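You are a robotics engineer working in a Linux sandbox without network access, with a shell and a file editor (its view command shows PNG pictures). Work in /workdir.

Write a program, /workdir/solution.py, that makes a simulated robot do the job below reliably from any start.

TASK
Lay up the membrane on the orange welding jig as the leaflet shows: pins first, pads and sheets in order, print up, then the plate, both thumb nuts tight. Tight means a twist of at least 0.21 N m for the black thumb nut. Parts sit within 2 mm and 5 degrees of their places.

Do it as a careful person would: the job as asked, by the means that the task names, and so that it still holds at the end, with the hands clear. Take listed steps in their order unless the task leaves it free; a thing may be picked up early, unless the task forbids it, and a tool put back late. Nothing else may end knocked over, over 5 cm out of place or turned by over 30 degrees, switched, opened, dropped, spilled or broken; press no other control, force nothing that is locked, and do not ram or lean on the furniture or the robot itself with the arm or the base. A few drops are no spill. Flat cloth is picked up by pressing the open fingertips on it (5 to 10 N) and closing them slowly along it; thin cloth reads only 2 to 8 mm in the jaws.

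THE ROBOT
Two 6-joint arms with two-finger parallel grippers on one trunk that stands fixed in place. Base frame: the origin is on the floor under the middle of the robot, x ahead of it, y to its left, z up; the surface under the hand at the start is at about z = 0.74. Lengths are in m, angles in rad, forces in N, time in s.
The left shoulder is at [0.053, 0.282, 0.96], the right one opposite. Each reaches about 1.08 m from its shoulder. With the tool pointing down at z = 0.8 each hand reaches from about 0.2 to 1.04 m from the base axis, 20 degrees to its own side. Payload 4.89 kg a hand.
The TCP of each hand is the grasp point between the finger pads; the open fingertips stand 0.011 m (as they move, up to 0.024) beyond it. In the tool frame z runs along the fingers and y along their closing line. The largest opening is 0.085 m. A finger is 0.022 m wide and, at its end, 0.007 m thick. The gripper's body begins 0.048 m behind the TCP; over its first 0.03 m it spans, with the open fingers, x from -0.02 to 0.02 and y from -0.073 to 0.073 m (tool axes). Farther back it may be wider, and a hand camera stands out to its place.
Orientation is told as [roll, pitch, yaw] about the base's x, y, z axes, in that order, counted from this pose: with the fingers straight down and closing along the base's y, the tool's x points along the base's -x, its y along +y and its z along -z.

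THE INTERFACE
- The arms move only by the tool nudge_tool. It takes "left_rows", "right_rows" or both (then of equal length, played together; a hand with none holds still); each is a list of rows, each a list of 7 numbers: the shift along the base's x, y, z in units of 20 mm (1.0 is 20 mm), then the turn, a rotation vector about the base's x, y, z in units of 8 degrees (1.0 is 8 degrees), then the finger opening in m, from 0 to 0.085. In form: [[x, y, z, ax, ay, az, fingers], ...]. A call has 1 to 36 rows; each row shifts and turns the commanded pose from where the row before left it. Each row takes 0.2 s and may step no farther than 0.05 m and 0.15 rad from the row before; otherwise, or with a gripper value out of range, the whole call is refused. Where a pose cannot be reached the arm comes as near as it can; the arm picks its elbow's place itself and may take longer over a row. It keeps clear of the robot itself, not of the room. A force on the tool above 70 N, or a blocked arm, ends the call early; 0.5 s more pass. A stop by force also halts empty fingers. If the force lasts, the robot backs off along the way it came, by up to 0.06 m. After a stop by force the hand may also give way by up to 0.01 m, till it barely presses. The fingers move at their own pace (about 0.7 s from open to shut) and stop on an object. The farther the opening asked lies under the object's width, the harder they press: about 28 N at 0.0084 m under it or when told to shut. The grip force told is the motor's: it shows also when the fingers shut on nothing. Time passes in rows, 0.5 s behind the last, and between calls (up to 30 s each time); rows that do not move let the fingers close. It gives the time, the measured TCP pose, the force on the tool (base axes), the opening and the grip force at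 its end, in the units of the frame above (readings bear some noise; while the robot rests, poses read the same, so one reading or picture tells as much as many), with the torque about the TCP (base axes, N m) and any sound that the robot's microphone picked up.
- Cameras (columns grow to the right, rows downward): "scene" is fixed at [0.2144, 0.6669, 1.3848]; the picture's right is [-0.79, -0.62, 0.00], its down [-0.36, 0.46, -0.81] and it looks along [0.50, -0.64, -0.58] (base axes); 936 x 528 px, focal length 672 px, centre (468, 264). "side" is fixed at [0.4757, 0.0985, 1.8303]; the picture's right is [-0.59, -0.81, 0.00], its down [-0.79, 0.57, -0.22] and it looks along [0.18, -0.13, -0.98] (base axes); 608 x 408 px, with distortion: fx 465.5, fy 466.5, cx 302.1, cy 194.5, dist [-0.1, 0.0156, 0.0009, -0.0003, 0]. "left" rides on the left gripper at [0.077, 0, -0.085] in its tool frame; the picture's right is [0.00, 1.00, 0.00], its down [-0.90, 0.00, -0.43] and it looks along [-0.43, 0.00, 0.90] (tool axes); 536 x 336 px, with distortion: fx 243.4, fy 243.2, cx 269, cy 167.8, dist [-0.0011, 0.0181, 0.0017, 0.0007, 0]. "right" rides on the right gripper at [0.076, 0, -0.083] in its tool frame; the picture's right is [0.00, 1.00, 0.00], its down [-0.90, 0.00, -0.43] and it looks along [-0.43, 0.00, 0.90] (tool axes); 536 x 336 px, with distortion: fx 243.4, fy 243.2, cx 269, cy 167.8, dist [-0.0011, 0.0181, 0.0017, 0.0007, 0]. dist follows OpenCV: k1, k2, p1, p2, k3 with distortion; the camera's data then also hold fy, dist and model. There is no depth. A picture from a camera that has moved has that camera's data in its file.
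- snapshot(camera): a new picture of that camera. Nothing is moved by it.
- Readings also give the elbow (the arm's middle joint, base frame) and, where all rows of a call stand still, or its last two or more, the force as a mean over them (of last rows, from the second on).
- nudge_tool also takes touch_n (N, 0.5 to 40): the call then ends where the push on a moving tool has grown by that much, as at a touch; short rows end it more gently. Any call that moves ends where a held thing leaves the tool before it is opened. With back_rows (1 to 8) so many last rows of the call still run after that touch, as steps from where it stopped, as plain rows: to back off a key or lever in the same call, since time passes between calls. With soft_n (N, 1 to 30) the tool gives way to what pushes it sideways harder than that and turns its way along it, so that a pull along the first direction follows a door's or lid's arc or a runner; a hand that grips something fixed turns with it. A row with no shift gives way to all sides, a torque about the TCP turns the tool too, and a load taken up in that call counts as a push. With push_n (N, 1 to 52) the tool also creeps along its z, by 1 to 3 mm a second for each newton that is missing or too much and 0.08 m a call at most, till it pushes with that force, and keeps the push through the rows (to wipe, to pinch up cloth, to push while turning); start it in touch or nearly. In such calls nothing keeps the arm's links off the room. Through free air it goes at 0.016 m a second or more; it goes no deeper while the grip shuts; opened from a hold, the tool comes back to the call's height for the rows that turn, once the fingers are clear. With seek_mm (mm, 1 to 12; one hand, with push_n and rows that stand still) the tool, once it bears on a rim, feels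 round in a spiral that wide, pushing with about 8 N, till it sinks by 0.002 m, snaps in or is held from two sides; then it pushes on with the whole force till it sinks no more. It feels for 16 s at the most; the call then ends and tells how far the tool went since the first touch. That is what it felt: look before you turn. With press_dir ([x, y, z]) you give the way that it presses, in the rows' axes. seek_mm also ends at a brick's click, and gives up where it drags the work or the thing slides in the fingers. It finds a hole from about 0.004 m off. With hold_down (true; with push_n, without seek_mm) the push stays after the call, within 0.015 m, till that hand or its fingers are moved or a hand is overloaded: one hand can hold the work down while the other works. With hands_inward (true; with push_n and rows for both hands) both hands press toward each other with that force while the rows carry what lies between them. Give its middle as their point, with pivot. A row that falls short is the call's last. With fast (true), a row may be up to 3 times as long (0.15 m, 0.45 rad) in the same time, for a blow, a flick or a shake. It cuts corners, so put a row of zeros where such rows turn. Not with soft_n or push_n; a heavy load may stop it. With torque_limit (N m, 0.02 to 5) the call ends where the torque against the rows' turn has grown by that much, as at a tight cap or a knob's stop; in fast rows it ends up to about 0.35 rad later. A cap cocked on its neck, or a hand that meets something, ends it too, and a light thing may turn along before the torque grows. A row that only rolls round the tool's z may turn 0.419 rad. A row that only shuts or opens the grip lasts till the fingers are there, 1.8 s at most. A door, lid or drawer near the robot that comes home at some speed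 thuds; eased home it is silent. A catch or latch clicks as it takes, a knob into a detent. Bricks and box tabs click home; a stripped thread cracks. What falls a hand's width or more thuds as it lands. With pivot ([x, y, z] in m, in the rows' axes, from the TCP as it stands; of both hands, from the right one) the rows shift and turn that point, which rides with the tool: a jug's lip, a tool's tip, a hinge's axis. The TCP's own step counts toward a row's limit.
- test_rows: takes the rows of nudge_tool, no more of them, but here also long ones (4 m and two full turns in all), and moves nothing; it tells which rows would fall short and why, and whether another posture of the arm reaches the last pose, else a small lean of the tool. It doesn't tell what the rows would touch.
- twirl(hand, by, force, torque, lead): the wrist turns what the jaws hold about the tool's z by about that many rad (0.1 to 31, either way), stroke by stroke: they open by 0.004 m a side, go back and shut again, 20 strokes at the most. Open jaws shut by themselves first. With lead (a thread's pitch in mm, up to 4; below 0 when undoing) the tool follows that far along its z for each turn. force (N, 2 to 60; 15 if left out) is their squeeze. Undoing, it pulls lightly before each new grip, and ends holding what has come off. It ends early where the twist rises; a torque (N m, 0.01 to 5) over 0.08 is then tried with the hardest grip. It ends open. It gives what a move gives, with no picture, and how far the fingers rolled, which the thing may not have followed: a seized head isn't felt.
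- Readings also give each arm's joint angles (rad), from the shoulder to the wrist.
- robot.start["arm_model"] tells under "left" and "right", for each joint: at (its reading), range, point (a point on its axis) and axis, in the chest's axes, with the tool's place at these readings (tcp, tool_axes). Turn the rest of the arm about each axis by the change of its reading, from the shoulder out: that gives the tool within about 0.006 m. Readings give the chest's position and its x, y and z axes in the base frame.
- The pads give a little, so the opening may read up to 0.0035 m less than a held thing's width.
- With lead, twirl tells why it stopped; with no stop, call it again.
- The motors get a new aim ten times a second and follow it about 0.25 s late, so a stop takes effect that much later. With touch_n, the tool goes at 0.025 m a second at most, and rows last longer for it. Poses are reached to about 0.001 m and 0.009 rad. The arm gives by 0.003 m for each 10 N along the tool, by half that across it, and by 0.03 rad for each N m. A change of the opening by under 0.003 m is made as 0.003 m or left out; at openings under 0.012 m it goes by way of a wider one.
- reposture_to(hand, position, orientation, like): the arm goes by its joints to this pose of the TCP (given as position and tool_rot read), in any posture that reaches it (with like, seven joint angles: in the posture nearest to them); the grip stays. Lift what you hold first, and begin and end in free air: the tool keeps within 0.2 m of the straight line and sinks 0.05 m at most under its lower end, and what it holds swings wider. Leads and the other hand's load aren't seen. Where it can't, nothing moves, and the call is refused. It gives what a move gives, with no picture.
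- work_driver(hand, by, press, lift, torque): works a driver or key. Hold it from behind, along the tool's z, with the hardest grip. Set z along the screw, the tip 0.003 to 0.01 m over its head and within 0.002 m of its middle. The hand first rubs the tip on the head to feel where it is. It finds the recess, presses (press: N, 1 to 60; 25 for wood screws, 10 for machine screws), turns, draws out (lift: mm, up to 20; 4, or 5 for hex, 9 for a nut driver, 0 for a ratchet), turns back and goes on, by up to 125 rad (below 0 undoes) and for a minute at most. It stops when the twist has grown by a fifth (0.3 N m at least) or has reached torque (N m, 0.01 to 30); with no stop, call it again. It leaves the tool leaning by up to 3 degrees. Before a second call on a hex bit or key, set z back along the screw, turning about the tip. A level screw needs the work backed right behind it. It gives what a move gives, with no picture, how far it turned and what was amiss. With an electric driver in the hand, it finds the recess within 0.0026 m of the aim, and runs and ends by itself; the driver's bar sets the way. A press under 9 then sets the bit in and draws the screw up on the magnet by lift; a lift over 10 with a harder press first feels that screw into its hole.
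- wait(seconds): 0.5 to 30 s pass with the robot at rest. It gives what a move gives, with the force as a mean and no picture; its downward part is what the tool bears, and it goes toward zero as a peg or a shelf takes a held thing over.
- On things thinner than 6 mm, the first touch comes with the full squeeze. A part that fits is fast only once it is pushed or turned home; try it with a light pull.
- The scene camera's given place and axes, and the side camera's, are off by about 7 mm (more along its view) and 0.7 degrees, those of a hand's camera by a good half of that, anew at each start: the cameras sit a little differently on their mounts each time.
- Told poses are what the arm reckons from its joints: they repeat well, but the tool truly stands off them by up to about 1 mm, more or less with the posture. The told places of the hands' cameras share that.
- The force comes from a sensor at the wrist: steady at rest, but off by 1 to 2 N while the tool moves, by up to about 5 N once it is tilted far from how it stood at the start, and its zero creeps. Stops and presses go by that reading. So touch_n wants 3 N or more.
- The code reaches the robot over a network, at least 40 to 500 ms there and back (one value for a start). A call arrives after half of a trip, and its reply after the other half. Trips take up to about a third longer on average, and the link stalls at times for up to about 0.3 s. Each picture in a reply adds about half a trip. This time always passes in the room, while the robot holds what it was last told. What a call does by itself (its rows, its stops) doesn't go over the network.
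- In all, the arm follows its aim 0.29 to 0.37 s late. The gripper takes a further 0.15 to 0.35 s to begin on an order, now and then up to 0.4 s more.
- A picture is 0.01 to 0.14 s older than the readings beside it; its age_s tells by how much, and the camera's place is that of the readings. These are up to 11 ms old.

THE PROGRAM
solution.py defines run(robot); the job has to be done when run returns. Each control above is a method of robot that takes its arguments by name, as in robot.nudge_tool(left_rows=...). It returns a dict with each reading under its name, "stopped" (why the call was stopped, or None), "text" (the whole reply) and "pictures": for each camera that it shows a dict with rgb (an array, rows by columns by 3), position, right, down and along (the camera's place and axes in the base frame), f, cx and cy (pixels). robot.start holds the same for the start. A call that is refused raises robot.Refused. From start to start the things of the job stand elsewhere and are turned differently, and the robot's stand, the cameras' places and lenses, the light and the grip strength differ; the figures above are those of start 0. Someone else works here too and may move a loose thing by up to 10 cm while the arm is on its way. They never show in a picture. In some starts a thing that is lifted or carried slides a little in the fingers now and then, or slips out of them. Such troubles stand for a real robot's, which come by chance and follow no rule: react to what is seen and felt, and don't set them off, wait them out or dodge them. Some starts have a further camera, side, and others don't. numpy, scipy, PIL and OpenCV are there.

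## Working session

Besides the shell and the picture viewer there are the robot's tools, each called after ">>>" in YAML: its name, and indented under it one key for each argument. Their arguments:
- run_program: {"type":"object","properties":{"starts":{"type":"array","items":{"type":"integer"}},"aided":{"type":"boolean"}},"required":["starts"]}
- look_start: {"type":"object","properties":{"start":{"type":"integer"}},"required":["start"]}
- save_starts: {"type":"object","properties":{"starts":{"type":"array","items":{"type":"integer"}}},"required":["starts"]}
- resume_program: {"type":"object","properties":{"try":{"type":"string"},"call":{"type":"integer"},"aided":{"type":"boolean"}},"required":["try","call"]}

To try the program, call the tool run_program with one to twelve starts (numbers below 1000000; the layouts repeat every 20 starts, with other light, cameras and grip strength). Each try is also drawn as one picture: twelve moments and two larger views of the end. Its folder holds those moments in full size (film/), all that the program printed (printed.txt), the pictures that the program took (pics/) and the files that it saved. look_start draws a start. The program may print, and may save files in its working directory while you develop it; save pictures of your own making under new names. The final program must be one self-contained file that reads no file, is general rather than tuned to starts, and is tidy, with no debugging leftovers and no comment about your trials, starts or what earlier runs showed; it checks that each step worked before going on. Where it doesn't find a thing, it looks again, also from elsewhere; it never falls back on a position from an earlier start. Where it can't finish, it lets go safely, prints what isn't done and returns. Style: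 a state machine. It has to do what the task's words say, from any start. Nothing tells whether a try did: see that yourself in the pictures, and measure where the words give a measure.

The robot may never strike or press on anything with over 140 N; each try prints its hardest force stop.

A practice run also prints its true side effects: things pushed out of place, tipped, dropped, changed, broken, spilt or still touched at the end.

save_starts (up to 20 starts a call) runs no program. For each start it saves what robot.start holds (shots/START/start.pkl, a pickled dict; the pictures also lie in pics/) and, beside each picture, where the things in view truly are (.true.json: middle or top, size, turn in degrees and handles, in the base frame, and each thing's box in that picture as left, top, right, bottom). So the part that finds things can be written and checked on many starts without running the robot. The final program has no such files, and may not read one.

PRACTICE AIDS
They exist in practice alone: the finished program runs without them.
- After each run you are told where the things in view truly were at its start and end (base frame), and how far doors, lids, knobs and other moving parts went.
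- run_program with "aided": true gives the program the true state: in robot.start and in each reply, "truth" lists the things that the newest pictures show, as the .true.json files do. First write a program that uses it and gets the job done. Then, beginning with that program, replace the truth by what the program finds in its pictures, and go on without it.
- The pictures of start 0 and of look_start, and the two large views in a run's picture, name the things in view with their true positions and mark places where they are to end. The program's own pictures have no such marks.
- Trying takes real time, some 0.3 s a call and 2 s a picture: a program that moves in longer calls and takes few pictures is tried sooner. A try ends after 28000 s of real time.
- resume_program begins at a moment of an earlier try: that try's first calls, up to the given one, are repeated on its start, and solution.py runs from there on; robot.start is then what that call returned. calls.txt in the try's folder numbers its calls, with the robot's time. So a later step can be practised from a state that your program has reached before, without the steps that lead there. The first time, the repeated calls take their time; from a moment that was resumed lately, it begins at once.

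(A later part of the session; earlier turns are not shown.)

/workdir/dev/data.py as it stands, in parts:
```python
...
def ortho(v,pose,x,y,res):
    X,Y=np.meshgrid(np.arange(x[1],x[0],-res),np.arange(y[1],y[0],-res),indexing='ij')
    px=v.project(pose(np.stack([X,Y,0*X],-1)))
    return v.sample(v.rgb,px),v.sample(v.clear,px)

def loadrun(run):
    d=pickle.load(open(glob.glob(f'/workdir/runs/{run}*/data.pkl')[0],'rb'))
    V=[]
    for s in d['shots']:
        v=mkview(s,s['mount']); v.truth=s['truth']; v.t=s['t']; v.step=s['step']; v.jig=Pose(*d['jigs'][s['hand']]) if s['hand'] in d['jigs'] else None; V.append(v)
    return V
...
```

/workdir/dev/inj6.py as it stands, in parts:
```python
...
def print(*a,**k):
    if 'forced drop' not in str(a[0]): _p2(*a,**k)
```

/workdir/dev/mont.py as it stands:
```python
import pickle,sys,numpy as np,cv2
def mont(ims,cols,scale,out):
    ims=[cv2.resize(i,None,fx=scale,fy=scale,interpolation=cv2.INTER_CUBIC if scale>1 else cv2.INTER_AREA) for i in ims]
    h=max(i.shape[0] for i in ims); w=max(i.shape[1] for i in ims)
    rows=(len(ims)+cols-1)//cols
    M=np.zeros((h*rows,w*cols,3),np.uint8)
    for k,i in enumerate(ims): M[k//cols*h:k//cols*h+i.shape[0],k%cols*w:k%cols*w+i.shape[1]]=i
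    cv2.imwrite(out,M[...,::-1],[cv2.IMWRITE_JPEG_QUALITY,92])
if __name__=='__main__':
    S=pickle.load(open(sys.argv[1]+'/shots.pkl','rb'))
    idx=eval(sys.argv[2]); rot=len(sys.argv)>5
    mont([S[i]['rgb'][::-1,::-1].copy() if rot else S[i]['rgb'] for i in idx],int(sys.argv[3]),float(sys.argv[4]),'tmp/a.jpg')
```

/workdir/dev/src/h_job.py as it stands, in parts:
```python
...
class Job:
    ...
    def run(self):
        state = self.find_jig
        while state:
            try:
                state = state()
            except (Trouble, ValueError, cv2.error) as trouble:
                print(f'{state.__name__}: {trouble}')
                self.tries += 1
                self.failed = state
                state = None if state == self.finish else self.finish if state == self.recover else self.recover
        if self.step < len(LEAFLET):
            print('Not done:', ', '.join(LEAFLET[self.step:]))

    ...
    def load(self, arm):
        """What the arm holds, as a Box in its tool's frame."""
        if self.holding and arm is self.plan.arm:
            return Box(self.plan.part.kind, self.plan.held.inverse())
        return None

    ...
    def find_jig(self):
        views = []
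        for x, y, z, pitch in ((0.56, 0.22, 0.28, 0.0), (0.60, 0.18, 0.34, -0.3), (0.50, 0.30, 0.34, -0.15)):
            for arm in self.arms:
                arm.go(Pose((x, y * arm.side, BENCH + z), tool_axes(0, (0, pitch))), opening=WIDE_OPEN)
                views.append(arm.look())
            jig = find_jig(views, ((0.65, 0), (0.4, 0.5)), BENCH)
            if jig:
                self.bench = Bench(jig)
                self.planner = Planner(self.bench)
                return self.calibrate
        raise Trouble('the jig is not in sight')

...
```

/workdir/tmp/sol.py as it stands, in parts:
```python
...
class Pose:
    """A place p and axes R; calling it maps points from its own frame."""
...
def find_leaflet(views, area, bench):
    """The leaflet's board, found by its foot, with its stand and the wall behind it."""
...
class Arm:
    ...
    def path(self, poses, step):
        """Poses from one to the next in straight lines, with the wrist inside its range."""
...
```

```bash
cd /workdir && awk '/INJECT/{n++} n>=1' runs/034_start306/log.txt | grep -v "look #" | grep -v "nudge_tool n=[0-9]* {} " | cut -c1-230 | head -70
```

```text
!! INJECT pad at [ 0.066 -0.043  0.045]
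== 357 step 3 recover
== 362 step 3 search
   confirm False 6 nut [ 0.8149 -0.199   0.7478] tilt 0 yaw 180 -> nut [ 0.8121 -0.1985  0.747 ] tilt 0 yaw 180 score 0.28 truth [0.818, -0.202, 0.751] yaw 149.0 tilt 19 err [-5.9  3.5 -4. ]
   parts ['pad [ 0.8389 -0.0769  0.751 ] tilt 23 yaw 4 truth [0.839, -0.078, 0.751] yaw -86.0 tilt 23 err [-0.1  1.1  0. ]'] missing [] cpu 3.5
== 375 step 3 choose
   plan pad [ 0.8389 -0.0769  0.751 ] tilt 23 yaw 4 NO GRIP truth [0.839, -0.078, 0.751] yaw -86.0 tilt 23 err [-0.1  1.1  0. ] cpu 1.5
== 375 step 3 shove
   389 r nudge_tool n=23 {'touch_n': 4.0} p=[0.807, -0.1956, 0.7835] rot=[-0.002, -0.002, 0.07] F=[-0.3, 1.5, 0.3] T=[-0.23, -0.01, 0.02] w=0.0 20.2 
   392 r nudge_tool n=10 {'touch_n': 12} p=[0.8468, -0.1919, 0.7828] rot=[-0.002, 0.002, 0.201] F=[-0.4, 0.9, -0.5] T=[-0.14, -0.02, 0.01] w=0.0 20.5 
   slid to pad [ 0.8557 -0.0713  0.751 ] tilt 23 yaw 12 edge -inf
== 395 step 3 search
   confirm False 6 pad [ 0.8557 -0.0713  0.751 ] tilt 23 yaw 12 -> pad [ 0.855  -0.0732  0.7445] tilt 35 yaw -167 score -0.50 truth [0.838, -0.079, 0.752] yaw -83.0 tilt 20 err [17.   5.8 -7.5]
   parts ['pad [ 0.8375 -0.078   0.753 ] tilt 21 yaw 7 truth [0.838, -0.079, 0.752] yaw -83.0 tilt 20 err [-0.5  1.   1. ]'] missing [] cpu 6.5
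== 406 step 3 choose
   plan pad [ 0.8375 -0.078   0.753 ] tilt 21 yaw 7 NO GRIP truth [0.838, -0.079, 0.752] yaw -83.0 tilt 20 err [-0.5  1.   1. ] cpu 1.8
== 406 step 3 shove
   424 r nudge_tool n=23 {'touch_n': 4.0} p=[0.8129, -0.1989, 0.782] rot=[-0.002, 0.003, 0.134] F=[-1.2, 0.8, 0.0] T=[-0.1, -0.15, 0.03] w=0.0 20.3 
   425 r nudge_tool n=8 {'touch_n': 12} p=[0.8218, -0.1972, 0.7815] rot=[0.0, 0.005, 0.15] F=[-1.0, 0.4, -0.3] T=[-0.13, -0.02, 0.02] w=0.0 14.9 stopped in row 4 (right hand): the force on the tool changed by as much as was asked;
   slid to pad [ 0.8396 -0.0773  0.753 ] tilt 21 yaw 8 edge -inf
== 428 step 3 search
   parts ['pad [ 0.8365 -0.0771  0.7536] tilt 19 yaw 10 truth [0.837, -0.078, 0.753] yaw -80.0 tilt 19 err [-0.5  0.9  0.6]'] missing [] cpu 0.4
== 440 step 3 choose
   plan pad [ 0.8365 -0.0771  0.7536] tilt 19 yaw 10 NO GRIP truth [0.837, -0.078, 0.753] yaw -80.0 tilt 19 err [-0.5  0.9  0.6] cpu 2.2
== 440 step 3 shove
   452 r nudge_tool n=24 {'touch_n': 4.0} p=[0.8128, 0.0626, 0.7807] rot=[-0.002, 0.0, 0.166] F=[-0.8, 0.9, -0.9] T=[-0.14, -0.09, 0.03] w=0.0 20.2 
   454 r nudge_tool n=9 {'touch_n': 12} p=[0.8198, 0.0225, 0.7796] rot=[0.0, 0.0, 0.175] F=[-0.8, 1.5, 0.5] T=[-0.14, -0.06, 0.01] w=0.0 20.1 
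   slid to pad [ 0.8425 -0.1116  0.7536] tilt 19 yaw 10 edge -inf
== 457 step 3 search
   parts ['pad [ 0.8406 -0.1062  0.7505] tilt 11 yaw 10 truth [0.841, -0.107, 0.75] yaw -80.0 tilt 11 err [-0.4  0.8  0.5]'] missing [] cpu 0.5
== 470 step 3 choose
   plan pad [ 0.8406 -0.1062  0.7505] tilt 11 yaw 10 NO GRIP truth [0.841, -0.107, 0.75] yaw -80.0 tilt 11 err [-0.4  0.8  0.5] cpu 2.6
== 470 step 3 shove
!! TROUBLE shove the pad can be neither gripped nor shoved
== 470 step 3 recover
== 470 step 3 search
   parts ['pad [ 0.8408 -0.1061  0.7508] tilt 12 yaw 10 truth [0.841, -0.107, 0.75] yaw -80.0 tilt 11 err [-0.2  0.9  0.8]'] missing [] cpu 0.6
== 486 step 3 choose
   plan pad [ 0.8408 -0.1061  0.7508] tilt 12 yaw 10 NO GRIP truth [0.841, -0.107, 0.75] yaw -80.0 tilt 11 err [-0.2  0.9  0.8] cpu 2.7
== 486 step 3 shove
!! TROUBLE shove the pad can be neither gripped nor shoved
== 486 step 3 recover
== 486 step 3 search
   parts ['pad [ 0.8407 -0.1061  0.751 ] tilt 12 yaw 11 truth [0.841, -0.107, 0.75] yaw -80.0 tilt 11 err [-0.3  0.9  1. ]'] missing [] cpu 0.5
== 502 step 3 choose
   plan pad [ 0.8407 -0.1061  0.751 ] tilt 12 yaw 11 NO GRIP truth [0.841, -0.107, 0.75] yaw -80.0 tilt 11 err [-0.3  0.9  1. ] cpu 2.8
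== 502 step 3 shove
!! TROUBLE shove the pad can be neither gripped nor shoved
== 502 step 3 recover
== 502 step 3 search
   parts ['pad [ 0.8405 -0.1062  0.7508] tilt 11 yaw 11 truth [0.841, -0.107, 0.75] yaw -80.0 tilt 11 err [-0.5  0.8  0.8]'] missing [] cpu 0.5
== 520 step 3 choose
   plan pad [ 0.8405 -0.1062  0.7508] tilt 11 yaw 11 NO GRIP truth [0.841, -0.107, 0.75] yaw -80.0 tilt 11 err [-0.5  0.8  0.8] cpu 2.7
== 520 step 3 shove
!! TROUBLE shove the pad can be neither gripped nor shoved
== 520 step 3 recover
== 520 step 3 search
   parts ['pad [ 0.8405 -0.1062  0.7509] tilt 11 yaw 10 truth [0.841, -0.107, 0.75] yaw -80.0 tilt 11 err [-0.5  0.8  0.9]'] missing [] cpu 0.6
== 536 step 3 choose
   plan pad [ 0.8405 -0.1062  0.7509] tilt 11 yaw 10 NO GRIP truth [0.841, -0.107, 0.75] yaw -80.0 tilt 11 err [-0.5  0.8  0.9] cpu 2.8
== 536 step 3 shove
!! TROUBLE shove the pad can be neither gripped nor shoved
== 536 step 3 recover
== 536 step 3 search
   parts ['pad [ 0.8407 -0.1061  0.7509] tilt 12 yaw 10 truth [0.841, -0.107, 0.75] yaw -80.0 tilt 11 err [-0.3  0.9  0.9]'] missing [] cpu 0.5
== 553 step 3 choose
   plan pad [ 0.8407 -0.1061  0.7509] tilt 12 yaw 10 NO GRIP truth [0.841, -0.107, 0.75] yaw -80.0 tilt 11 err [-0.3  0.9  0.9] cpu 2.9
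== 553 step 3 shove
!! TROUBLE shove the pad can be neither gripped nor shoved
== 553 step 3 recover
```

```bash
cd /workdir && awk '/INJECT/{n++} n>=5' runs/034_start301/log.txt | grep -v "look #" | grep -v "nudge_tool n=[0-9]* {} " | cut -c1-230 | head -50;  awk '/INJECT/{n++} n>=5' runs/034_start307/log.txt | grep -v "look #" | grep -v "nudge_tool n=[0-9]* {} " | cut -c1-230 | head -120
```

```text
!! INJECT pad at [ 0.066 -0.     0.045]
== 920 step 8 recover
== 925 step 8 search
   parts ['pad [0.6373 0.0178 0.7499] tilt 19 yaw -0 truth [0.636, 0.018, 0.75] yaw -90.0 tilt 19 err [ 1.3 -0.2 -0.1]'] missing [] cpu 4.9
== 936 step 8 choose
   plan pad [0.6373 0.0178 0.7499] tilt 19 yaw -0 NO GRIP truth [0.636, 0.018, 0.75] yaw -90.0 tilt 19 err [ 1.3 -0.2 -0.1] cpu 1.8
== 936 step 8 shove
   957 r nudge_tool n=27 {'touch_n': 4.0} p=[0.6392, 0.1601, 0.7704] rot=[-0.004, -0.002, 1.564] F=[-0.5, -0.6, 0.3] T=[0.04, -0.05, 0.01] w=0.0 17.2 
   962 r nudge_tool n=19 {'touch_n': 12} p=[0.6387, 0.0682, 0.7703] rot=[0.006, 0.003, 1.564] F=[-0.6, 0.2, 0.4] T=[-0.05, -0.08, 0.01] w=0.0 17.1 
   slid to pad [ 0.6367 -0.0672  0.7499] tilt 19 yaw -0 edge -inf
== 964 step 8 search
   parts ['pad [ 0.6408 -0.0676  0.749 ] tilt 19 yaw 0 truth [0.64, -0.068, 0.749] yaw -90.0 tilt 17 err [0.8 0.4 0. ]'] missing [] cpu 0.3
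== 977 step 8 choose
   plan pad [ 0.6408 -0.0676  0.749 ] tilt 19 yaw 0 NO GRIP truth [0.64, -0.068, 0.749] yaw -90.0 tilt 17 err [0.8 0.4 0. ] cpu 1.8
== 977 step 8 shove
!! TROUBLE shove the pad can be neither gripped nor shoved
== 977 step 8 recover
== 977 step 8 search
   parts ['pad [ 0.641  -0.0674  0.7491] tilt 18 yaw 0 truth [0.64, -0.068, 0.749] yaw -90.0 tilt 17 err [1.  0.6 0.1]'] missing [] cpu 0.4
== 1000 step 8 choose
   plan pad [ 0.641  -0.0674  0.7491] tilt 18 yaw 0 NO GRIP truth [0.64, -0.068, 0.749] yaw -90.0 tilt 17 err [1.  0.6 0.1] cpu 1.9
== 1000 step 8 shove
!! TROUBLE shove the pad can be neither gripped nor shoved
== 1000 step 8 recover
== 1000 step 8 search
   parts ['pad [ 0.6407 -0.0675  0.749 ] tilt 18 yaw -0 truth [0.64, -0.068, 0.749] yaw -90.0 tilt 17 err [0.7 0.5 0. ]'] missing [] cpu 0.4
== 1023 step 8 choose
   plan pad [ 0.6407 -0.0675  0.749 ] tilt 18 yaw -0 NO GRIP truth [0.64, -0.068, 0.749] yaw -90.0 tilt 17 err [0.7 0.5 0. ] cpu 1.9
== 1023 step 8 shove
!! TROUBLE shove the pad can be neither gripped nor shoved
== 1023 step 8 recover
== 1023 step 8 search
   parts ['pad [ 0.6408 -0.0675  0.7491] tilt 19 yaw 0 truth [0.64, -0.068, 0.749] yaw -90.0 tilt 17 err [0.8 0.5 0.1]'] missing [] cpu 0.3
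== 1046 step 8 choose
   plan pad [ 0.6408 -0.0675  0.7491] tilt 19 yaw 0 NO GRIP truth [0.64, -0.068, 0.749] yaw -90.0 tilt 17 err [0.8 0.5 0.1] cpu 1.8
== 1046 step 8 shove
!! TROUBLE shove the pad can be neither gripped nor shoved
== 1046 step 8 recover
== 1046 step 8 search
   parts ['pad [ 0.6409 -0.0674  0.749 ] tilt 18 yaw -0 truth [0.64, -0.068, 0.749] yaw -90.0 tilt 17 err [0.9 0.6 0. ]'] missing [] cpu 0.3
== 1068 step 8 choose
   plan pad [ 0.6409 -0.0674  0.749 ] tilt 18 yaw -0 NO GRIP truth [0.64, -0.068, 0.749] yaw -90.0 tilt 17 err [0.9 0.6 0. ] cpu 1.8
== 1068 step 8 shove
!! TROUBLE shove the pad can be neither gripped nor shoved
== 1068 step 8 recover
== 1068 step 8 search
   parts ['pad [ 0.6406 -0.0674  0.7491] tilt 18 yaw -0 truth [0.64, -0.068, 0.749] yaw -90.0 tilt 17 err [0.6 0.6 0.1]'] missing [] cpu 0.3
== 1090 step 8 choose
   plan pad [ 0.6406 -0.0674  0.7491] tilt 18 yaw -0 NO GRIP truth [0.64, -0.068, 0.749] yaw -90.0 tilt 17 err [0.6 0.6 0.1] cpu 1.8
== 1090 step 8 shove
!! INJECT pad at [ 0.066 -0.04   0.045]
== 1477 step 8 recover
== 1483 step 8 search
   parts ['pad [ 0.7377 -0.0223  0.7503] tilt 17 yaw 3 truth [0.737, -0.022, 0.75] yaw -88.0 tilt 16 err [ 0.7 -0.3  0.3]'] missing [] cpu 3.5
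== 1499 step 8 choose
   plan pad [ 0.7377 -0.0223  0.7503] tilt 17 yaw 3 NO GRIP truth [0.737, -0.022, 0.75] yaw -88.0 tilt 16 err [ 0.7 -0.3  0.3] cpu 1.9
== 1499 step 8 shove
   1515 r nudge_tool n=26 {'touch_n': 4.0} p=[0.7026, -0.1402, 0.7737] rot=[0.0, -0.003, 0.042] F=[0.5, 0.1, 0.8] T=[0.0, 0.08, 0.04] w=0.0 20.9 
   1518 r nudge_tool n=8 {'touch_n': 12} p=[0.7331, -0.1381, 0.7735] rot=[0.0, 0.002, 0.147] F=[0.4, 0.2, -0.7] T=[-0.03, 0.09, 0.02] w=0.0 20.4 
   slid to pad [ 0.7504 -0.0185  0.7503] tilt 17 yaw 9 edge 0.335
== 1521 step 8 search
   confirm False 6 pad [ 0.7504 -0.0185  0.7503] tilt 17 yaw 9 -> pad [ 0.7508 -0.0217  0.7452] tilt 30 yaw -170 score -0.36 truth [0.736, -0.024, 0.751] yaw -82.0 tilt 13 err [14.8  2.3 -5.8]
   parts ['pad [ 0.7368 -0.0243  0.7512] tilt 14 yaw 8 truth [0.736, -0.024, 0.751] yaw -82.0 tilt 13 err [ 0.8 -0.3  0.2]'] missing [] cpu 6.8
== 1537 step 8 choose
   plan pad [ 0.7368 -0.0243  0.7512] tilt 14 yaw 8 right c16.1 o0.063 PRESS g[  -4. -114.   20.] ang[98.  2.  0.] -> seat [0.67  0.017 0.775] ang[ 90.   0. -14.] truth [0.736, -0.024, 0.751] yaw -82.0 tilt 13 err [ 0.8 -0.3  0.2]
== 1537 step 8 inspect
   confirm True 3 pad [ 0.7368 -0.0243  0.7512] tilt 14 yaw 8 -> pad [ 0.7367 -0.0242  0.7514] tilt 12 yaw 8 score 0.97 truth [0.736, -0.024, 0.751] yaw -82.0 tilt 13 err [ 0.7 -0.2  0.4]
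   plan pad [ 0.7367 -0.0242  0.7514] tilt 12 yaw 8 right c15.4 o0.064 PRESS g[  -3. -114.   18.] ang[98.  2.  0.] -> seat [0.67  0.017 0.775] ang[ 90.   0. -12.] truth [0.736, -0.024, 0.751] yaw -82.0 tilt 13 err [ 0.7 -0.2  0.4]
== 1556 step 8 pick
   1564 r nudge_tool n=11 {'touch_n': 5.0} p=[0.7521, -0.1379, 0.7644] rot=[0.002, -0.03, 1.703] F=[0.3, 0.7, 0.1] T=[-0.09, 0.07, 0.05] w=0.064 0.0 
   1566 r nudge_tool n=5 {'push_n': 3} p=[0.7522, -0.1379, 0.7589] rot=[0.002, -0.03, 1.703] F=[1.2, 0.8, 0.9] T=[-0.11, 0.18, 0.04] w=0.064 0.0 
   1569 r nudge_tool n=6 {'push_n': 3} p=[0.7525, -0.1379, 0.7613] rot=[0.0, -0.028, 1.703] F=[0.0, 0.9, 3.2] T=[-0.16, 0.12, 0.02] w=0.0496 11.3 
== 1571 step 8 carry_layer
!! TROUBLE carry_layer the right arm was stopped in row 3 (right hand): the held thing left the tool; the commanded pose is now the measured one
== 1574 step 8 recover
== 1579 step 8 search
   parts ['pad [ 0.735  -0.026   0.7515] tilt 15 yaw 6 truth [0.734, -0.026, 0.751] yaw -84.0 tilt 14 err [1.  0.  0.5]'] missing [] cpu 5.2
== 1595 step 8 choose
   plan pad [ 0.735  -0.026   0.7515] tilt 15 yaw 6 left c16.4 o0.063 PRESS g[  -4. -114.   16.] ang[96.  2.  0.] -> seat [0.67  0.017 0.774] ang[ 90.  -0. -15.] truth [0.734, -0.026, 0.751] yaw -84.0 tilt 14 err [1.  0.  0.5] cpu
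== 1595 step 8 inspect
   confirm True 3 pad [ 0.735  -0.026   0.7515] tilt 15 yaw 6 -> pad [ 0.7341 -0.0263  0.752 ] tilt 15 yaw 6 score 0.97 truth [0.734, -0.026, 0.751] yaw -84.0 tilt 14 err [ 0.1 -0.3  1. ]
   plan pad [ 0.7341 -0.0263  0.752 ] tilt 15 yaw 6 left c16.3 o0.063 PRESS g[  -4. -114.   16.] ang[96.  2.  0.] -> seat [0.67  0.017 0.774] ang[ 90.  -0. -15.] truth [0.734, -0.026, 0.751] yaw -84.0 tilt 14 err [ 0.1 -0.3  1. ] 
== 1616 step 8 pick
   1625 l nudge_tool n=12 {'touch_n': 5.0} p=[0.7467, -0.1406, 0.7638] rot=[-0.002, -0.033, 1.682] F=[0.7, -0.5, 0.6] T=[0.09, 0.12, 0.04] w=0.0633 0.1 
   1627 l nudge_tool n=5 {'push_n': 3} p=[0.7466, -0.1405, 0.7586] rot=[-0.002, -0.031, 1.682] F=[-0.1, -0.3, 0.2] T=[0.05, 0.0, 0.03] w=0.0633 0.1 
   1630 l nudge_tool n=6 {'push_n': 3} p=[0.7464, -0.1403, 0.7616] rot=[-0.002, -0.032, 1.681] F=[-0.5, -0.2, 2.9] T=[0.03, 0.05, 0.01] w=0.0488 10.9 
== 1632 step 8 carry_layer
!! TROUBLE carry_layer the left arm was stopped in row 3 (left hand): the held thing left the tool; the commanded pose is now the measured one
== 1635 step 8 recover
== 1640 step 8 search
   parts ['pad [ 0.7354 -0.0263  0.7517] tilt 13 yaw 8 truth [0.736, -0.026, 0.751] yaw -82.0 tilt 13 err [-0.6 -0.3  0.7]'] missing [] cpu 5.3
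== 1658 step 8 choose
   plan pad [ 0.7354 -0.0263  0.7517] tilt 13 yaw 8 right c16.0 o0.063 PRESS g[  -4. -114.   20.] ang[98.  2.  0.] -> seat [0.67  0.017 0.775] ang[ 90.   0. -13.] truth [0.736, -0.026, 0.751] yaw -82.0 tilt 13 err [-0.6 -0.3  0.7]
== 1658 step 8 inspect
   confirm True 3 pad [ 0.7354 -0.0263  0.7517] tilt 13 yaw 8 -> pad [ 0.7367 -0.026   0.7521] tilt 13 yaw 8 score 0.98 truth [0.736, -0.026, 0.751] yaw -82.0 tilt 13 err [ 0.7 -0.   1.1]
   plan pad [ 0.7367 -0.026   0.7521] tilt 13 yaw 8 right c16.0 o0.063 PRESS g[  -4. -114.   20.] ang[98.  2.  0.] -> seat [0.67  0.017 0.775] ang[ 90.   0. -13.] truth [0.736, -0.026, 0.751] yaw -82.0 tilt 13 err [ 0.7 -0.   1.1]
== 1680 step 8 pick
   1689 r nudge_tool n=11 {'touch_n': 5.0} p=[0.7539, -0.1395, 0.7672] rot=[0.003, -0.031, 1.716] F=[1.0, -0.1, 0.4] T=[0.02, 0.17, 0.04] w=0.0629 0.1 
   1691 r nudge_tool n=5 {'push_n': 3} p=[0.7539, -0.1395, 0.7614] rot=[0.003, -0.031, 1.716] F=[0.7, 0.9, 0.5] T=[-0.12, 0.12, 0.05] w=0.0629 0.1 
   1694 r nudge_tool n=6 {'push_n': 3} p=[0.7538, -0.1395, 0.7613] rot=[0.003, -0.031, 1.716] F=[0.8, 0.2, 3.1] T=[-0.05, 0.16, 0.05] w=0.0496 14.0 
== 1696 step 8 carry_layer
!! TROUBLE carry_layer the right arm was stopped in row 3 (right hand): the held thing left the tool; the commanded pose is now the measured one
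== 1699 step 8 recover
== 1705 step 8 search
   parts ['pad [ 0.7384 -0.026   0.7569] tilt 33 yaw 10 truth [0.738, -0.026, 0.757] yaw -80.0 tilt 32 err [ 0.4 -0.  -0.1]'] missing [] cpu 4.0
== 1721 step 8 choose
   plan pad [ 0.7384 -0.026   0.7569] tilt 33 yaw 10 NO GRIP truth [0.738, -0.026, 0.757] yaw -80.0 tilt 32 err [ 0.4 -0.  -0.1] cpu 2.1
== 1721 step 8 shove
   1737 r nudge_tool n=22 {'touch_n': 4.0} p=[0.7205, -0.1473, 0.7855] rot=[0.0, -0.005, 0.173] F=[1.0, 0.0, 0.3] T=[0.0, 0.16, 0.03] w=0.0 23.2 
   1739 r nudge_tool n=6 {'touch_n': 12} p=[0.7443, -0.1429, 0.7858] rot=[0.0, -0.002, 0.245] F=[0.4, 0.5, 0.1] T=[-0.09, 0.1, 0.02] w=0.0 23.2 
   slid to pad [ 0.7466 -0.0228  0.7569] tilt 33 yaw 14 edge 0.335
== 1742 step 8 search
   parts ['pad [ 0.7372 -0.0258  0.7511] tilt 14 yaw 7 truth [0.737, -0.025, 0.751] yaw -83.0 tilt 13 err [ 0.2 -0.8  0.1]'] missing [] cpu 0.5
== 1758 step 8 choose
   plan pad [ 0.7372 -0.0258  0.7511] tilt 14 yaw 7 left c16.8 o0.063 PRESS g[  -5. -114.   20.] ang[97.  2.  0.] -> seat [0.67  0.017 0.774] ang[ 90.  -0. -14.] truth [0.737, -0.025, 0.751] yaw -83.0 tilt 13 err [ 0.2 -0.8  0.1] 
== 1758 step 8 inspect
   confirm True 3 pad [ 0.7372 -0.0258  0.7511] tilt 14 yaw 7 -> pad [ 0.7363 -0.0263  0.7522] tilt 14 yaw 7 score 0.98 truth [0.737, -0.025, 0.751] yaw -83.0 tilt 13 err [-0.7 -1.3  1.2]
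   plan pad [ 0.7363 -0.0263  0.7522] tilt 14 yaw 7 left c16.6 o0.063 PRESS g[  -4. -114.   20.] ang[97.  2.  0.] -> seat [0.67  0.017 0.774] ang[ 90.  -0. -14.] truth [0.737, -0.025, 0.751] yaw -83.0 tilt 13 err [-0.7 -1.3  1.2] 
== 1776 step 8 pick
   1785 l nudge_tool n=11 {'touch_n': 5.0} p=[0.75, -0.1406, 0.7681] rot=[-0.003, -0.026, 1.689] F=[0.6, -0.1, 0.8] T=[0.03, 0.12, 0.04] w=0.0633 0.1 
   1787 l nudge_tool n=5 {'push_n': 3} p=[0.75, -0.1405, 0.7624] rot=[-0.003, -0.026, 1.689] F=[-0.3, 0.5, 0.3] T=[-0.04, -0.02, 0.05] w=0.0633 0.1 
   1790 l nudge_tool n=6 {'push_n': 3} p=[0.7498, -0.1406, 0.7646] rot=[-0.004, -0.024, 1.689] F=[-1.8, -1.4, 3.4] T=[0.0, 0.0, 0.06] w=0.0459 2.1 
!! TROUBLE pick the pad is not in the jaws
== 1792 step 8 recover
== 1798 step 8 search
   parts ['pad [ 0.7361 -0.0256  0.7515] tilt 14 yaw 7 truth [0.737, -0.025, 0.751] yaw -83.0 tilt 13 err [-0.9 -0.6  0.5]'] missing [] cpu 6.6
== 1815 step 8 choose
   plan pad [ 0.7361 -0.0256  0.7515] tilt 14 yaw 7 right c19.9 o0.063 PRESS g[  -4. -114.   20.] ang[97.  2.  0.] -> seat [0.67  0.017 0.775] ang[ 90.   0. -13.] truth [0.737, -0.025, 0.751] yaw -83.0 tilt 13 err [-0.9 -0.6  0.5]
== 1815 step 8 inspect
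   confirm True 3 pad [ 0.7361 -0.0256  0.7515] tilt 14 yaw 7 -> pad [ 0.7373 -0.0254  0.7515] tilt 13 yaw 7 score 0.99 truth [0.737, -0.025, 0.751] yaw -83.0 tilt 13 err [ 0.3 -0.4  0.5]
   plan pad [ 0.7373 -0.0254  0.7515] tilt 13 yaw 7 right c19.7 o0.063 PRESS g[  -4. -114.   20.] ang[97.  2.  0.] -> seat [0.67  0.017 0.775] ang[ 90.   0. -13.] truth [0.737, -0.025, 0.751] yaw -83.0 tilt 13 err [ 0.3 -0.4  0.5]
== 1838 step 8 pick
   1853 r nudge_tool n=11 {'touch_n': 5.0} p=[0.7511, -0.1389, 0.7677] rot=[-0.002, -0.03, 1.693] F=[0.9, 0.8, 0.7] T=[-0.1, 0.13, 0.03] w=0.0629 0.0 
   1855 r nudge_tool n=5 {'push_n': 3} p=[0.7511, -0.139, 0.7637] rot=[-0.002, -0.03, 1.693] F=[1.2, 0.6, 0.5] T=[-0.08, 0.19, 0.04] w=0.0629 0.0 
   1858 r nudge_tool n=6 {'push_n': 3} p=[0.7508, -0.1391, 0.7655] rot=[0.002, -0.035, 1.695] F=[0.0, -0.2, 3.1] T=[-0.07, 0.11, 0.11] w=0.0444 2.2 
!! TROUBLE pick the pad is not in the jaws
== 1860 step 8 recover
== 1866 step 8 search
   parts ['pad [ 0.7365 -0.0258  0.7513] tilt 13 yaw 9 truth [0.736, -0.025, 0.751] yaw -81.0 tilt 13 err [ 0.5 -0.8  0.3]'] missing [] cpu 3.8
== 1883 step 8 choose
   plan pad [ 0.7365 -0.0258  0.7513] tilt 13 yaw 9 left c17.0 o0.063 PRESS g[  -4. -111.   20.] ang[-81.   2.   0.] -> seat [0.67  0.017 0.774] ang[-90.  -0. -13.] truth [0.736, -0.025, 0.751] yaw -81.0 tilt 13 err [ 0.5 -0.8  0.
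== 1883 step 8 inspect
   confirm True 3 pad [ 0.7365 -0.0258  0.7513] tilt 13 yaw 9 -> pad [ 0.7357 -0.026   0.7518] tilt 12 yaw 9 score 0.93 truth [0.736, -0.025, 0.751] yaw -81.0 tilt 13 err [-0.3 -1.   0.8]
   plan pad [ 0.7357 -0.026   0.7518] tilt 12 yaw 9 left c16.8 o0.064 PRESS g[  -4. -111.   20.] ang[-81.   2.   0.] -> seat [0.67  0.017 0.774] ang[-90.  -0. -12.] truth [0.736, -0.025, 0.751] yaw -81.0 tilt 13 err [-0.3 -1.   0.
== 1903 step 8 pick
   1914 l nudge_tool n=10 {'touch_n': 5.0} p=[0.7528, -0.1372, 0.7667] rot=[0.002, 0.042, -1.419] F=[0.1, 0.0, 0.8] T=[0.03, 0.04, 0.04] w=0.064 0.0 
   1916 l nudge_tool n=5 {'push_n': 3} p=[0.7529, -0.1373, 0.7627] rot=[0.002, 0.042, -1.419] F=[0.2, -0.2, 0.6] T=[0.06, 0.05, 0.03] w=0.064 0.0 
   1918 l nudge_tool n=6 {'push_n': 3} p=[0.752, -0.1368, 0.7652] rot=[0.005, 0.037, -1.419] F=[-1.4, -1.1, 2.7] T=[0.03, -0.02, 0.03] w=0.0455 0.7 
!! TROUBLE pick the pad is not in the jaws
== 1920 step 8 recover
== 1926 step 8 search
   parts ['pad [ 0.7352 -0.0259  0.7518] tilt 13 yaw 9 truth [0.736, -0.025, 0.751] yaw -81.0 tilt 13 err [-0.8 -0.9  0.8]'] missing [] cpu 6.2
== 1943 step 8 choose
   plan pad [ 0.7352 -0.0259  0.7518] tilt 13 yaw 9 left c20.4 o0.063 PRESS g[  -4. -111.   20.] ang[-81.   2.   0.] -> seat [0.67  0.017 0.774] ang[-90.  -0. -13.] truth [0.736, -0.025, 0.751] yaw -81.0 tilt 13 err [-0.8 -0.9  0.
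== 1943 step 8 inspect
   confirm True 3 pad [ 0.7352 -0.0259  0.7518] tilt 13 yaw 9 -> pad [ 0.7355 -0.0257  0.7519] tilt 13 yaw 9 score 0.94 truth [0.736, -0.025, 0.751] yaw -81.0 tilt 13 err [-0.5 -0.7  0.9]
   plan pad [ 0.7355 -0.0257  0.7519] tilt 13 yaw 9 left c23.2 o0.063 PRESS g[  -4. -114.   20.] ang[99.  2.  0.] -> seat [0.67  0.017 0.774] ang[ 90.  -0. -13.] truth [0.736, -0.025, 0.751] yaw -81.0 tilt 13 err [-0.5 -0.7  0.9] 
== 1961 step 8 pick
   1974 l nudge_tool n=10 {'touch_n': 5.0} p=[0.753, -0.1393, 0.7663] rot=[0.006, -0.037, 1.726] F=[0.2, 0.2, 0.9] T=[-0.01, 0.04, 0.03] w=0.0629 0.0 
   1976 l nudge_tool n=5 {'push_n': 3} p=[0.7535, -0.1386, 0.7626] rot=[0.006, -0.037, 1.726] F=[0.1, -0.5, 0.8] T=[0.08, 0.03, 0.04] w=0.0629 0.0 
   1979 l nudge_tool n=6 {'push_n': 3} p=[0.7527, -0.1392, 0.7651] rot=[0.0, -0.035, 1.728] F=[-2.1, -0.5, 3.2] T=[0.0, 0.01, 0.07] w=0.0451 3.5 
!! TROUBLE pick the pad is not in the jaws
== 1981 step 8 recover
== 1988 step 8 finish
```

```bash
cd /workdir && ls shots | head -30; ls shots/0 shots/0/pics; python3 -c "
import json
d=json.load(open('shots/0/pics/000_scene.true.json')) if __import__('os').path.exists('shots/0/pics/000_scene.true.json') else None
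print(json.dumps(d)[:2500])"; awk 'length>120{print FILENAME":"FNR": "length}' dev/src/*.py
```

```text
0
1
10
11
12
13
14
15
16
17
18
19
2
3
4
5
6
7
8
9
shots/0:
pics
start.pkl

shots/0/pics:
000_left.json
000_left.png
000_left.true.json
000_right.json
000_right.png
000_right.true.json
000_scene.json
000_scene.png
000_scene.true.json
000_side.json
000_side.png
000_side.true.json
{"time_s": 0.0, "things": [{"name": "silicone pad", "centre": [0.782, 0.314, 0.769], "size": [0.25, 0.05, 0.003], "yaw": -89.0, "tilt": 0, "foot_top_z": [0.768, 0.771], "box": [204, 316, 379, 441]}, {"name": "green circuit sheet", "centre": [0.864, -0.278, 0.768], "size": [0.25, 0.05, 0.001], "yaw": -91.0, "tilt": 0, "foot_top_z": [0.768, 0.769], "box": [461, 161, 559, 217]}, {"name": "yellow spacer sheet", "centre": [0.864, 0.31, 0.768], "size": [0.25, 0.05, 0.001], "yaw": -89.0, "tilt": 0, "foot_top_z": [0.768, 0.769], "box": [171, 294, 342, 405]}, {"name": "white circuit sheet", "centre": [0.7, -0.276, 0.768], "size": [0.25, 0.05, 0.001], "yaw": -91.0, "tilt": 0, "foot_top_z": [0.768, 0.769], "box": [534, 186, 631, 250]}, {"name": "blue face sheet", "centre": [0.7, 0.312, 0.768], "size": [0.25, 0.05, 0.001], "yaw": -89.0, "tilt": 0, "foot_top_z": [0.768, 0.769], "box": [247, 341, 423, 477]}, {"name": "silicone pad", "centre": [0.782, -0.28, 0.769], "size": [0.25, 0.05, 0.003], "yaw": -91.0, "tilt": 0, "foot_top_z": [0.768, 0.771], "box": [497, 172, 595, 232]}, {"name": "pressure plate", "centre": [0.91, 0.017, 0.744], "size": [0.25, 0.05, 0.008], "yaw": -91.0, "tilt": 0, "foot_top_z": [0.74, 0.748], "box": [323, 219, 448, 296]}, {"name": "register pin", "centre": [0.862, 0.147, 0.754], "size": [0.01, 0.01, 0.029], "yaw": -52.0, "tilt": 0, "foot_top_z": [0.74, 0.769], "box": [348, 288, 356, 306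]}, {"name": "register pin", "centre": [0.852, 0.022, 0.754], "size": [0.01, 0.01, 0.029], "yaw": 87.0, "tilt": 0, "foot_top_z": [0.74, 0.769], "box": [409, 255, 415, 270]}, {"name": "register pin", "centre": [0.804, -0.079, 0.754], "size": [0.01, 0.01, 0.029], "yaw": 32.0, "tilt": 0, "foot_top_z": [0.74, 0.769], "box": [469, 240, 475, 256]}, {"name": "black thumb nut", "centre": [0.809, 0.148, 0.749], "size": [0.03, 0.03, 0.017], "yaw": 126.0, "tilt": 0, "foot_top_z": [0.74, 0.757], "box": [365, 304, 386, 322]}, {"name": "black thumb nut", "centre": [0.595, 0.034, 0.749], "size": [0.03, 0.03, 0.017], "yaw": -117.0, "tilt": 0, "foot_top_z": [0.74, 0.757], "box": [525, 325, 546, 344]}, {"name": "keycap", "centre": [0.717, 0.52, 0.751], "size": [0.018, 0.018, 0.015], "yaw": -85.0, "tilt": 0, "foot_top_z": [0.744, 0.759], "box": [177, 502, 203, 528]}, {"name": "keycap", "centre": [0.764, 0.522, 0.751], "size": [0.018, 0.018, 0.015], "yaw": -91.0, "tilt": 0, "foot_top_z": [0.744, 0.759], "box": [153, 479, 177, 505]}, {"name": "keycap", "centre": [0.815, 0.523, 0.751], 
dev/src/d_find.py:66: 124
dev/src/g_plan.py:49: 121
dev/src/h_job.py:285: 122
dev/src/h_job.py:345: 122
dev/src/h_job.py:352: 123
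```

```bash
cd /workdir && cat > tmp/lf.py <<'E'
import json,glob,numpy as np,cv2
tiles=[]
for s in range(20):
    best=None
    for cam in ('scene','left','right','side'):
        try: d=json.load(open(f'shots/{s}/pics/000_{cam}.true.json'))
        except Exception: continue
        for t in d['things']:
            if 'leaflet' in t['name'] and cam=='scene': best=(cam,t['box'])
    J=[t for t in json.load(open(f'shots/{s}/pics/000_scene.true.json'))['things']]
    names=[(t['name'].split()[0],round(t['centre'][1],2),t['yaw'],t['tilt']) for t in J if 'sheet' in t['name']]
    print(s,best,names)
E
tmp/py tmp/lf.py; python3 -c "
import json
d=json.load(open('/workdir/shots/0/pics/000_scene.true.json'))
print(sorted(set(t['name'] for t in d['things'])), [k for k in d])"
```

```text
0 None [('green', -0.28, -91.0, 0), ('yellow', 0.31, -89.0, 0), ('white', -0.28, -91.0, 0), ('blue', 0.31, -89.0, 0)]
1 None [('green', -0.28, -91.0, 0), ('yellow', 0.31, -89.0, 0), ('white', -0.28, -91.0, 0), ('blue', 0.31, -89.0, 0)]
2 None [('green', -0.33, -91.0, 0), ('yellow', 0.26, -89.0, 0), ('white', -0.33, -91.0, 0), ('blue', 0.26, -89.0, 0)]
3 None [('green', -0.33, -91.0, 0), ('yellow', 0.26, -89.0, 0), ('white', -0.33, -91.0, 0), ('blue', 0.26, -89.0, 0)]
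4 None [('green', -0.23, -91.0, 0), ('yellow', 0.36, -89.0, 0), ('white', -0.23, -91.0, 0), ('blue', 0.36, -89.0, 0)]
5 None [('green', -0.23, -91.0, 0), ('yellow', 0.36, -89.0, 0), ('white', -0.23, -91.0, 0), ('blue', 0.36, -89.0, 0)]
6 None [('green', -0.33, -91.0, 0), ('yellow', 0.26, -89.0, 0), ('white', -0.33, -91.0, 0), ('blue', 0.26, -89.0, 0)]
7 None [('green', -0.28, -91.0, 0), ('yellow', 0.31, -89.0, 0), ('white', -0.28, -91.0, 0), ('blue', 0.31, -89.0, 0)]
8 None [('green', -0.33, -91.0, 0), ('yellow', 0.26, -89.0, 0), ('white', -0.33, -91.0, 0), ('blue', 0.26, -89.0, 0)]
9 None [('green', -0.23, -91.0, 0), ('yellow', 0.36, -89.0, 0), ('white', -0.23, -91.0, 0), ('blue', 0.36, -89.0, 0)]
10 None [('green', -0.18, -91.0, 0), ('yellow', 0.41, -89.0, 0), ('white', -0.18, -91.0, 0), ('blue', 0.41, -89.0, 0)]
11 ('scene', [509, 173, 718, 439]) [('green', -0.33, -91.0, 0), ('yellow', 0.26, -89.0, 0), ('white', -0.33, -91.0, 0), ('blue', 0.26, -89.0, 0)]
12 None [('green', -0.28, -91.0, 0), ('yellow', 0.31, -89.0, 0), ('white', -0.28, -91.0, 0), ('blue', 0.31, -89.0, 0)]
13 None [('green', -0.18, -91.0, 0), ('yellow', 0.41, -89.0, 0), ('white', -0.18, -91.0, 0), ('blue', 0.41, -89.0, 0)]
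14 None [('green', -0.33, -91.0, 0), ('yellow', 0.26, -89.0, 0), ('white', -0.33, -91.0, 0), ('blue', 0.26, -89.0, 0)]
15 None [('green', -0.23, -91.0, 0), ('yellow', 0.36, -89.0, 0), ('white', -0.23, -91.0, 0), ('blue', 0.36, -89.0, 0)]
16 None [('green', -0.18, -91.0, 0), ('yellow', 0.41, -89.0, 0), ('white', -0.18, -91.0, 0), ('blue', 0.41, -89.0, 0)]
17 None [('green', -0.33, -91.0, 0), ('yellow', 0.26, -89.0, 0), ('white', -0.33, -91.0, 0), ('blue', 0.26, -89.0, 0)]
18 None [('green', -0.18, -91.0, 0), ('yellow', 0.41, -89.0, 0), ('white', -0.18, -91.0, 0), ('blue', 0.41, -89.0, 0)]
19 None [('green', -0.18, -91.0, 0), ('yellow', 0.41, -89.0, 0), ('white', -0.18, -91.0, 0), ('blue', 0.41, -89.0, 0)]
['black thumb nut', 'blue face sheet', 'green circuit sheet', 'keycap', 'pressure plate', 'register pin', 'silicone pad', 'white circuit sheet', 'yellow spacer sheet'] ['time_s', 'things']
```

```bash
cd /workdir && cat dev/data.py; cat tmp/m1.py; ls runs | grep -E "^02[26]"; ls runs/022_start200/pics | head -30
```

```text
import sys,glob,pickle,importlib,numpy as np,cv2,subprocess
sys.path.insert(0,'/workdir/dev'); sys.path.insert(0,'/workdir/tmp')
subprocess.run('cat /workdir/dev/src/[a-h]_*.py > /workdir/tmp/sol.py',shell=True)
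from sol import *
import sol
from mont import mont
np.set_printoptions(precision=4,suppress=True,linewidth=160)
def mkview(s,mount=None):
    p=dict(s['pic']); p['rgb']=cv2.imdecode(p['rgb'],1)
    v=View(p,Pose(*s['tool']),s['w'],np.zeros(6) if mount is None else mount); v.tag=s['tag']; v.hand=s['hand']; return v
def load(start):
    d=pickle.load(open(glob.glob(f'/workdir/runs/0*_start{start}/data.pkl')[0],'rb'))
    V=[mkview(s) for s in d['shots']]
    T={}
    for s in d['shots']:
        for t in s['truth']:
            if not any(k[0]==t['name'] and np.hypot(k[1]-t['centre'][0],k[2]-t['centre'][1])<0.004 for k in T): T[(t['name'],*t['centre'])]=t
    return d['J'],V,list(T.values())
STARTS=[20,21,22,23,24,25,26,27,28,29,30,31,32,34,36,50]
def show(v):
    im=np.clip(v.rgb,0,255).astype(np.uint8).copy()
    cs,_=cv2.findContours((v.clear<0.5).astype(np.uint8),cv2.RETR_LIST,cv2.CHAIN_APPROX_SIMPLE)
    cv2.drawContours(im,cs,-1,(255,0,255),1); return im
import os
def jig_outline(eye):
    o=[sharp_edges(rectangle(0,0,0.012,0.11,0.29),eye,0.012),hole(rectangle(-0.040,0,0.012,0.0164,0.121))]
    o+=[hole(ring(x,y,0.0125,0.0037,10)) for x,y in SCREWS]
    return np.vstack(o)
def loadc(start):
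    J,V,T=load(start); fn=f'/workdir/tmp/cal_{start}.pkl'
    if not os.path.exists(fn):
        C={}
        for h in ('left','right'):
            W=[v for v in V if v.hand==h and v.tag=='cal']; P=Pose(J)
            S=[(v,v.rgb[...,1]-v.rgb[...,0],jig_outline(P.inverse()(v.camera.p))) for v in W]
            f=fit_outline(S,P,(.01,.01,0,0,0,.05),(.004,)*3+(.01,)*3,reaches=(12,8,4,2,2))
            C[h]=(f.mounting,f.pose.p,f.pose.R)
        pickle.dump(C,open(fn,'wb'))
    C=pickle.load(open(fn,'rb'))
    for v in V: v.remount(C[v.hand][0]); v.jig=Pose(*C[v.hand][1:])
    return J,V,T
def ortho(v,pose,x,y,res):
    X,Y=np.meshgrid(np.arange(x[1],x[0],-res),np.arange(y[1],y[0],-res),indexing='ij')
    px=v.project(pose(np.stack([X,Y,0*X],-1)))
    return v.sample(v.rgb,px),v.sample(v.clear,px)

def loadrun(run):
    d=pickle.load(open(glob.glob(f'/workdir/runs/{run}*/data.pkl')[0],'rb'))
    V=[]
    for s in d['shots']:
        v=mkview(s,s['mount']); v.truth=s['truth']; v.t=s['t']; v.step=s['step']; v.jig=Pose(*d['jigs'][s['hand']]) if s['hand'] in d['jigs'] else None; V.append(v)
    return V
def big(v,k=2,crop=None):
    im=np.clip(v.rgb,0,255).astype(np.uint8)
    im=cv2.resize(im,None,fx=k,fy=k,interpolation=cv2.INTER_CUBIC)
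    return im
def draw(im,v,pts,k=2,c=(255,0,255)):
    for u in v.project(pts): cv2.circle(im,tuple(np.round(((u+0.5)*k-0.5)*16).astype(int)),12,c,-1,cv2.LINE_AA,4)
    return im
import cv2,numpy as np,sys
R,S=sys.argv[1:3]; del sys.argv[1:3]
ims=[cv2.imread(f'/workdir/runs/{R}/pics/{n}_{S}.png') for n in sys.argv[1:]]
ims=[cv2.putText(i,n,(5,20),0,0.7,(0,255,255),2) for i,n in zip(ims,sys.argv[1:])]
while len(ims)%3: ims.append(ims[0]*0)
cv2.imwrite('/workdir/tmp/m1.png',np.vstack([np.hstack(ims[i:i+3]) for i in range(0,len(ims),3)]))
022_start200
022_start201
022_start202
022_start203
022_start204
022_start205
022_start206
022_start207
022_start208
022_start209
026_start210
026_start211
026_start212
026_start213
026_start214
026_start215
026_start216
026_start217
026_start218
026_start219
000_left.json
000_left.png
000_right.json
000_right.png
000_scene.json
000_scene.png
000_side.json
000_side.png
002_left.json
002_left.png
004_right.json
004_right.png
008_left.json
008_left.png
011_left.json
011_left.png
014_left.json
014_left.png
016_left.json
016_left.png
018_left.json
018_left.png
027_right.json
027_right.png
030_right.json
030_right.png
033_right.json
033_right.png
035_right.json
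035_right.png
```

```bash
cd /workdir && cat > tmp/lf2.py <<'E'
from data import *
tiles=[]
for s in range(200,220):
    V=loadrun(f'0*_start{s}')
    J=V[-1].jig.p
    W=[v for v in V if v.tag in('survey','find_jig','calibrate')]
    b=find_leaflet([v for v in W if v.tag=='survey'],(J[:2]+(0.075,0),(0.345,0.44)),J[2])
    if not b: print(s,'none'); continue
    P=b[0].pose*Pose((0,0,0.004))
    best=None
    for v in W:
        im,cl=ortho(v,P,(-0.165,0.165),(-0.21,0.21),0.001)
        sc=cl.mean()
        if best is None or sc>best[0]: best=(sc,im*cl[...,None])
    t=np.clip(best[1],0,255).astype(np.uint8)[...,::-1].copy()
    cv2.putText(t,str(s),(5,20),0,0.7,(0,0,255),2); tiles.append(t[:329,:419])
while len(tiles)%5: tiles.append(tiles[0]*0)
cv2.imwrite('tmp/lf.png',np.vstack([np.hstack(tiles[i:i+5]) for i in range(0,len(tiles),5)]))
E
tmp/py tmp/lf2.py
```

```text
(no output)
```

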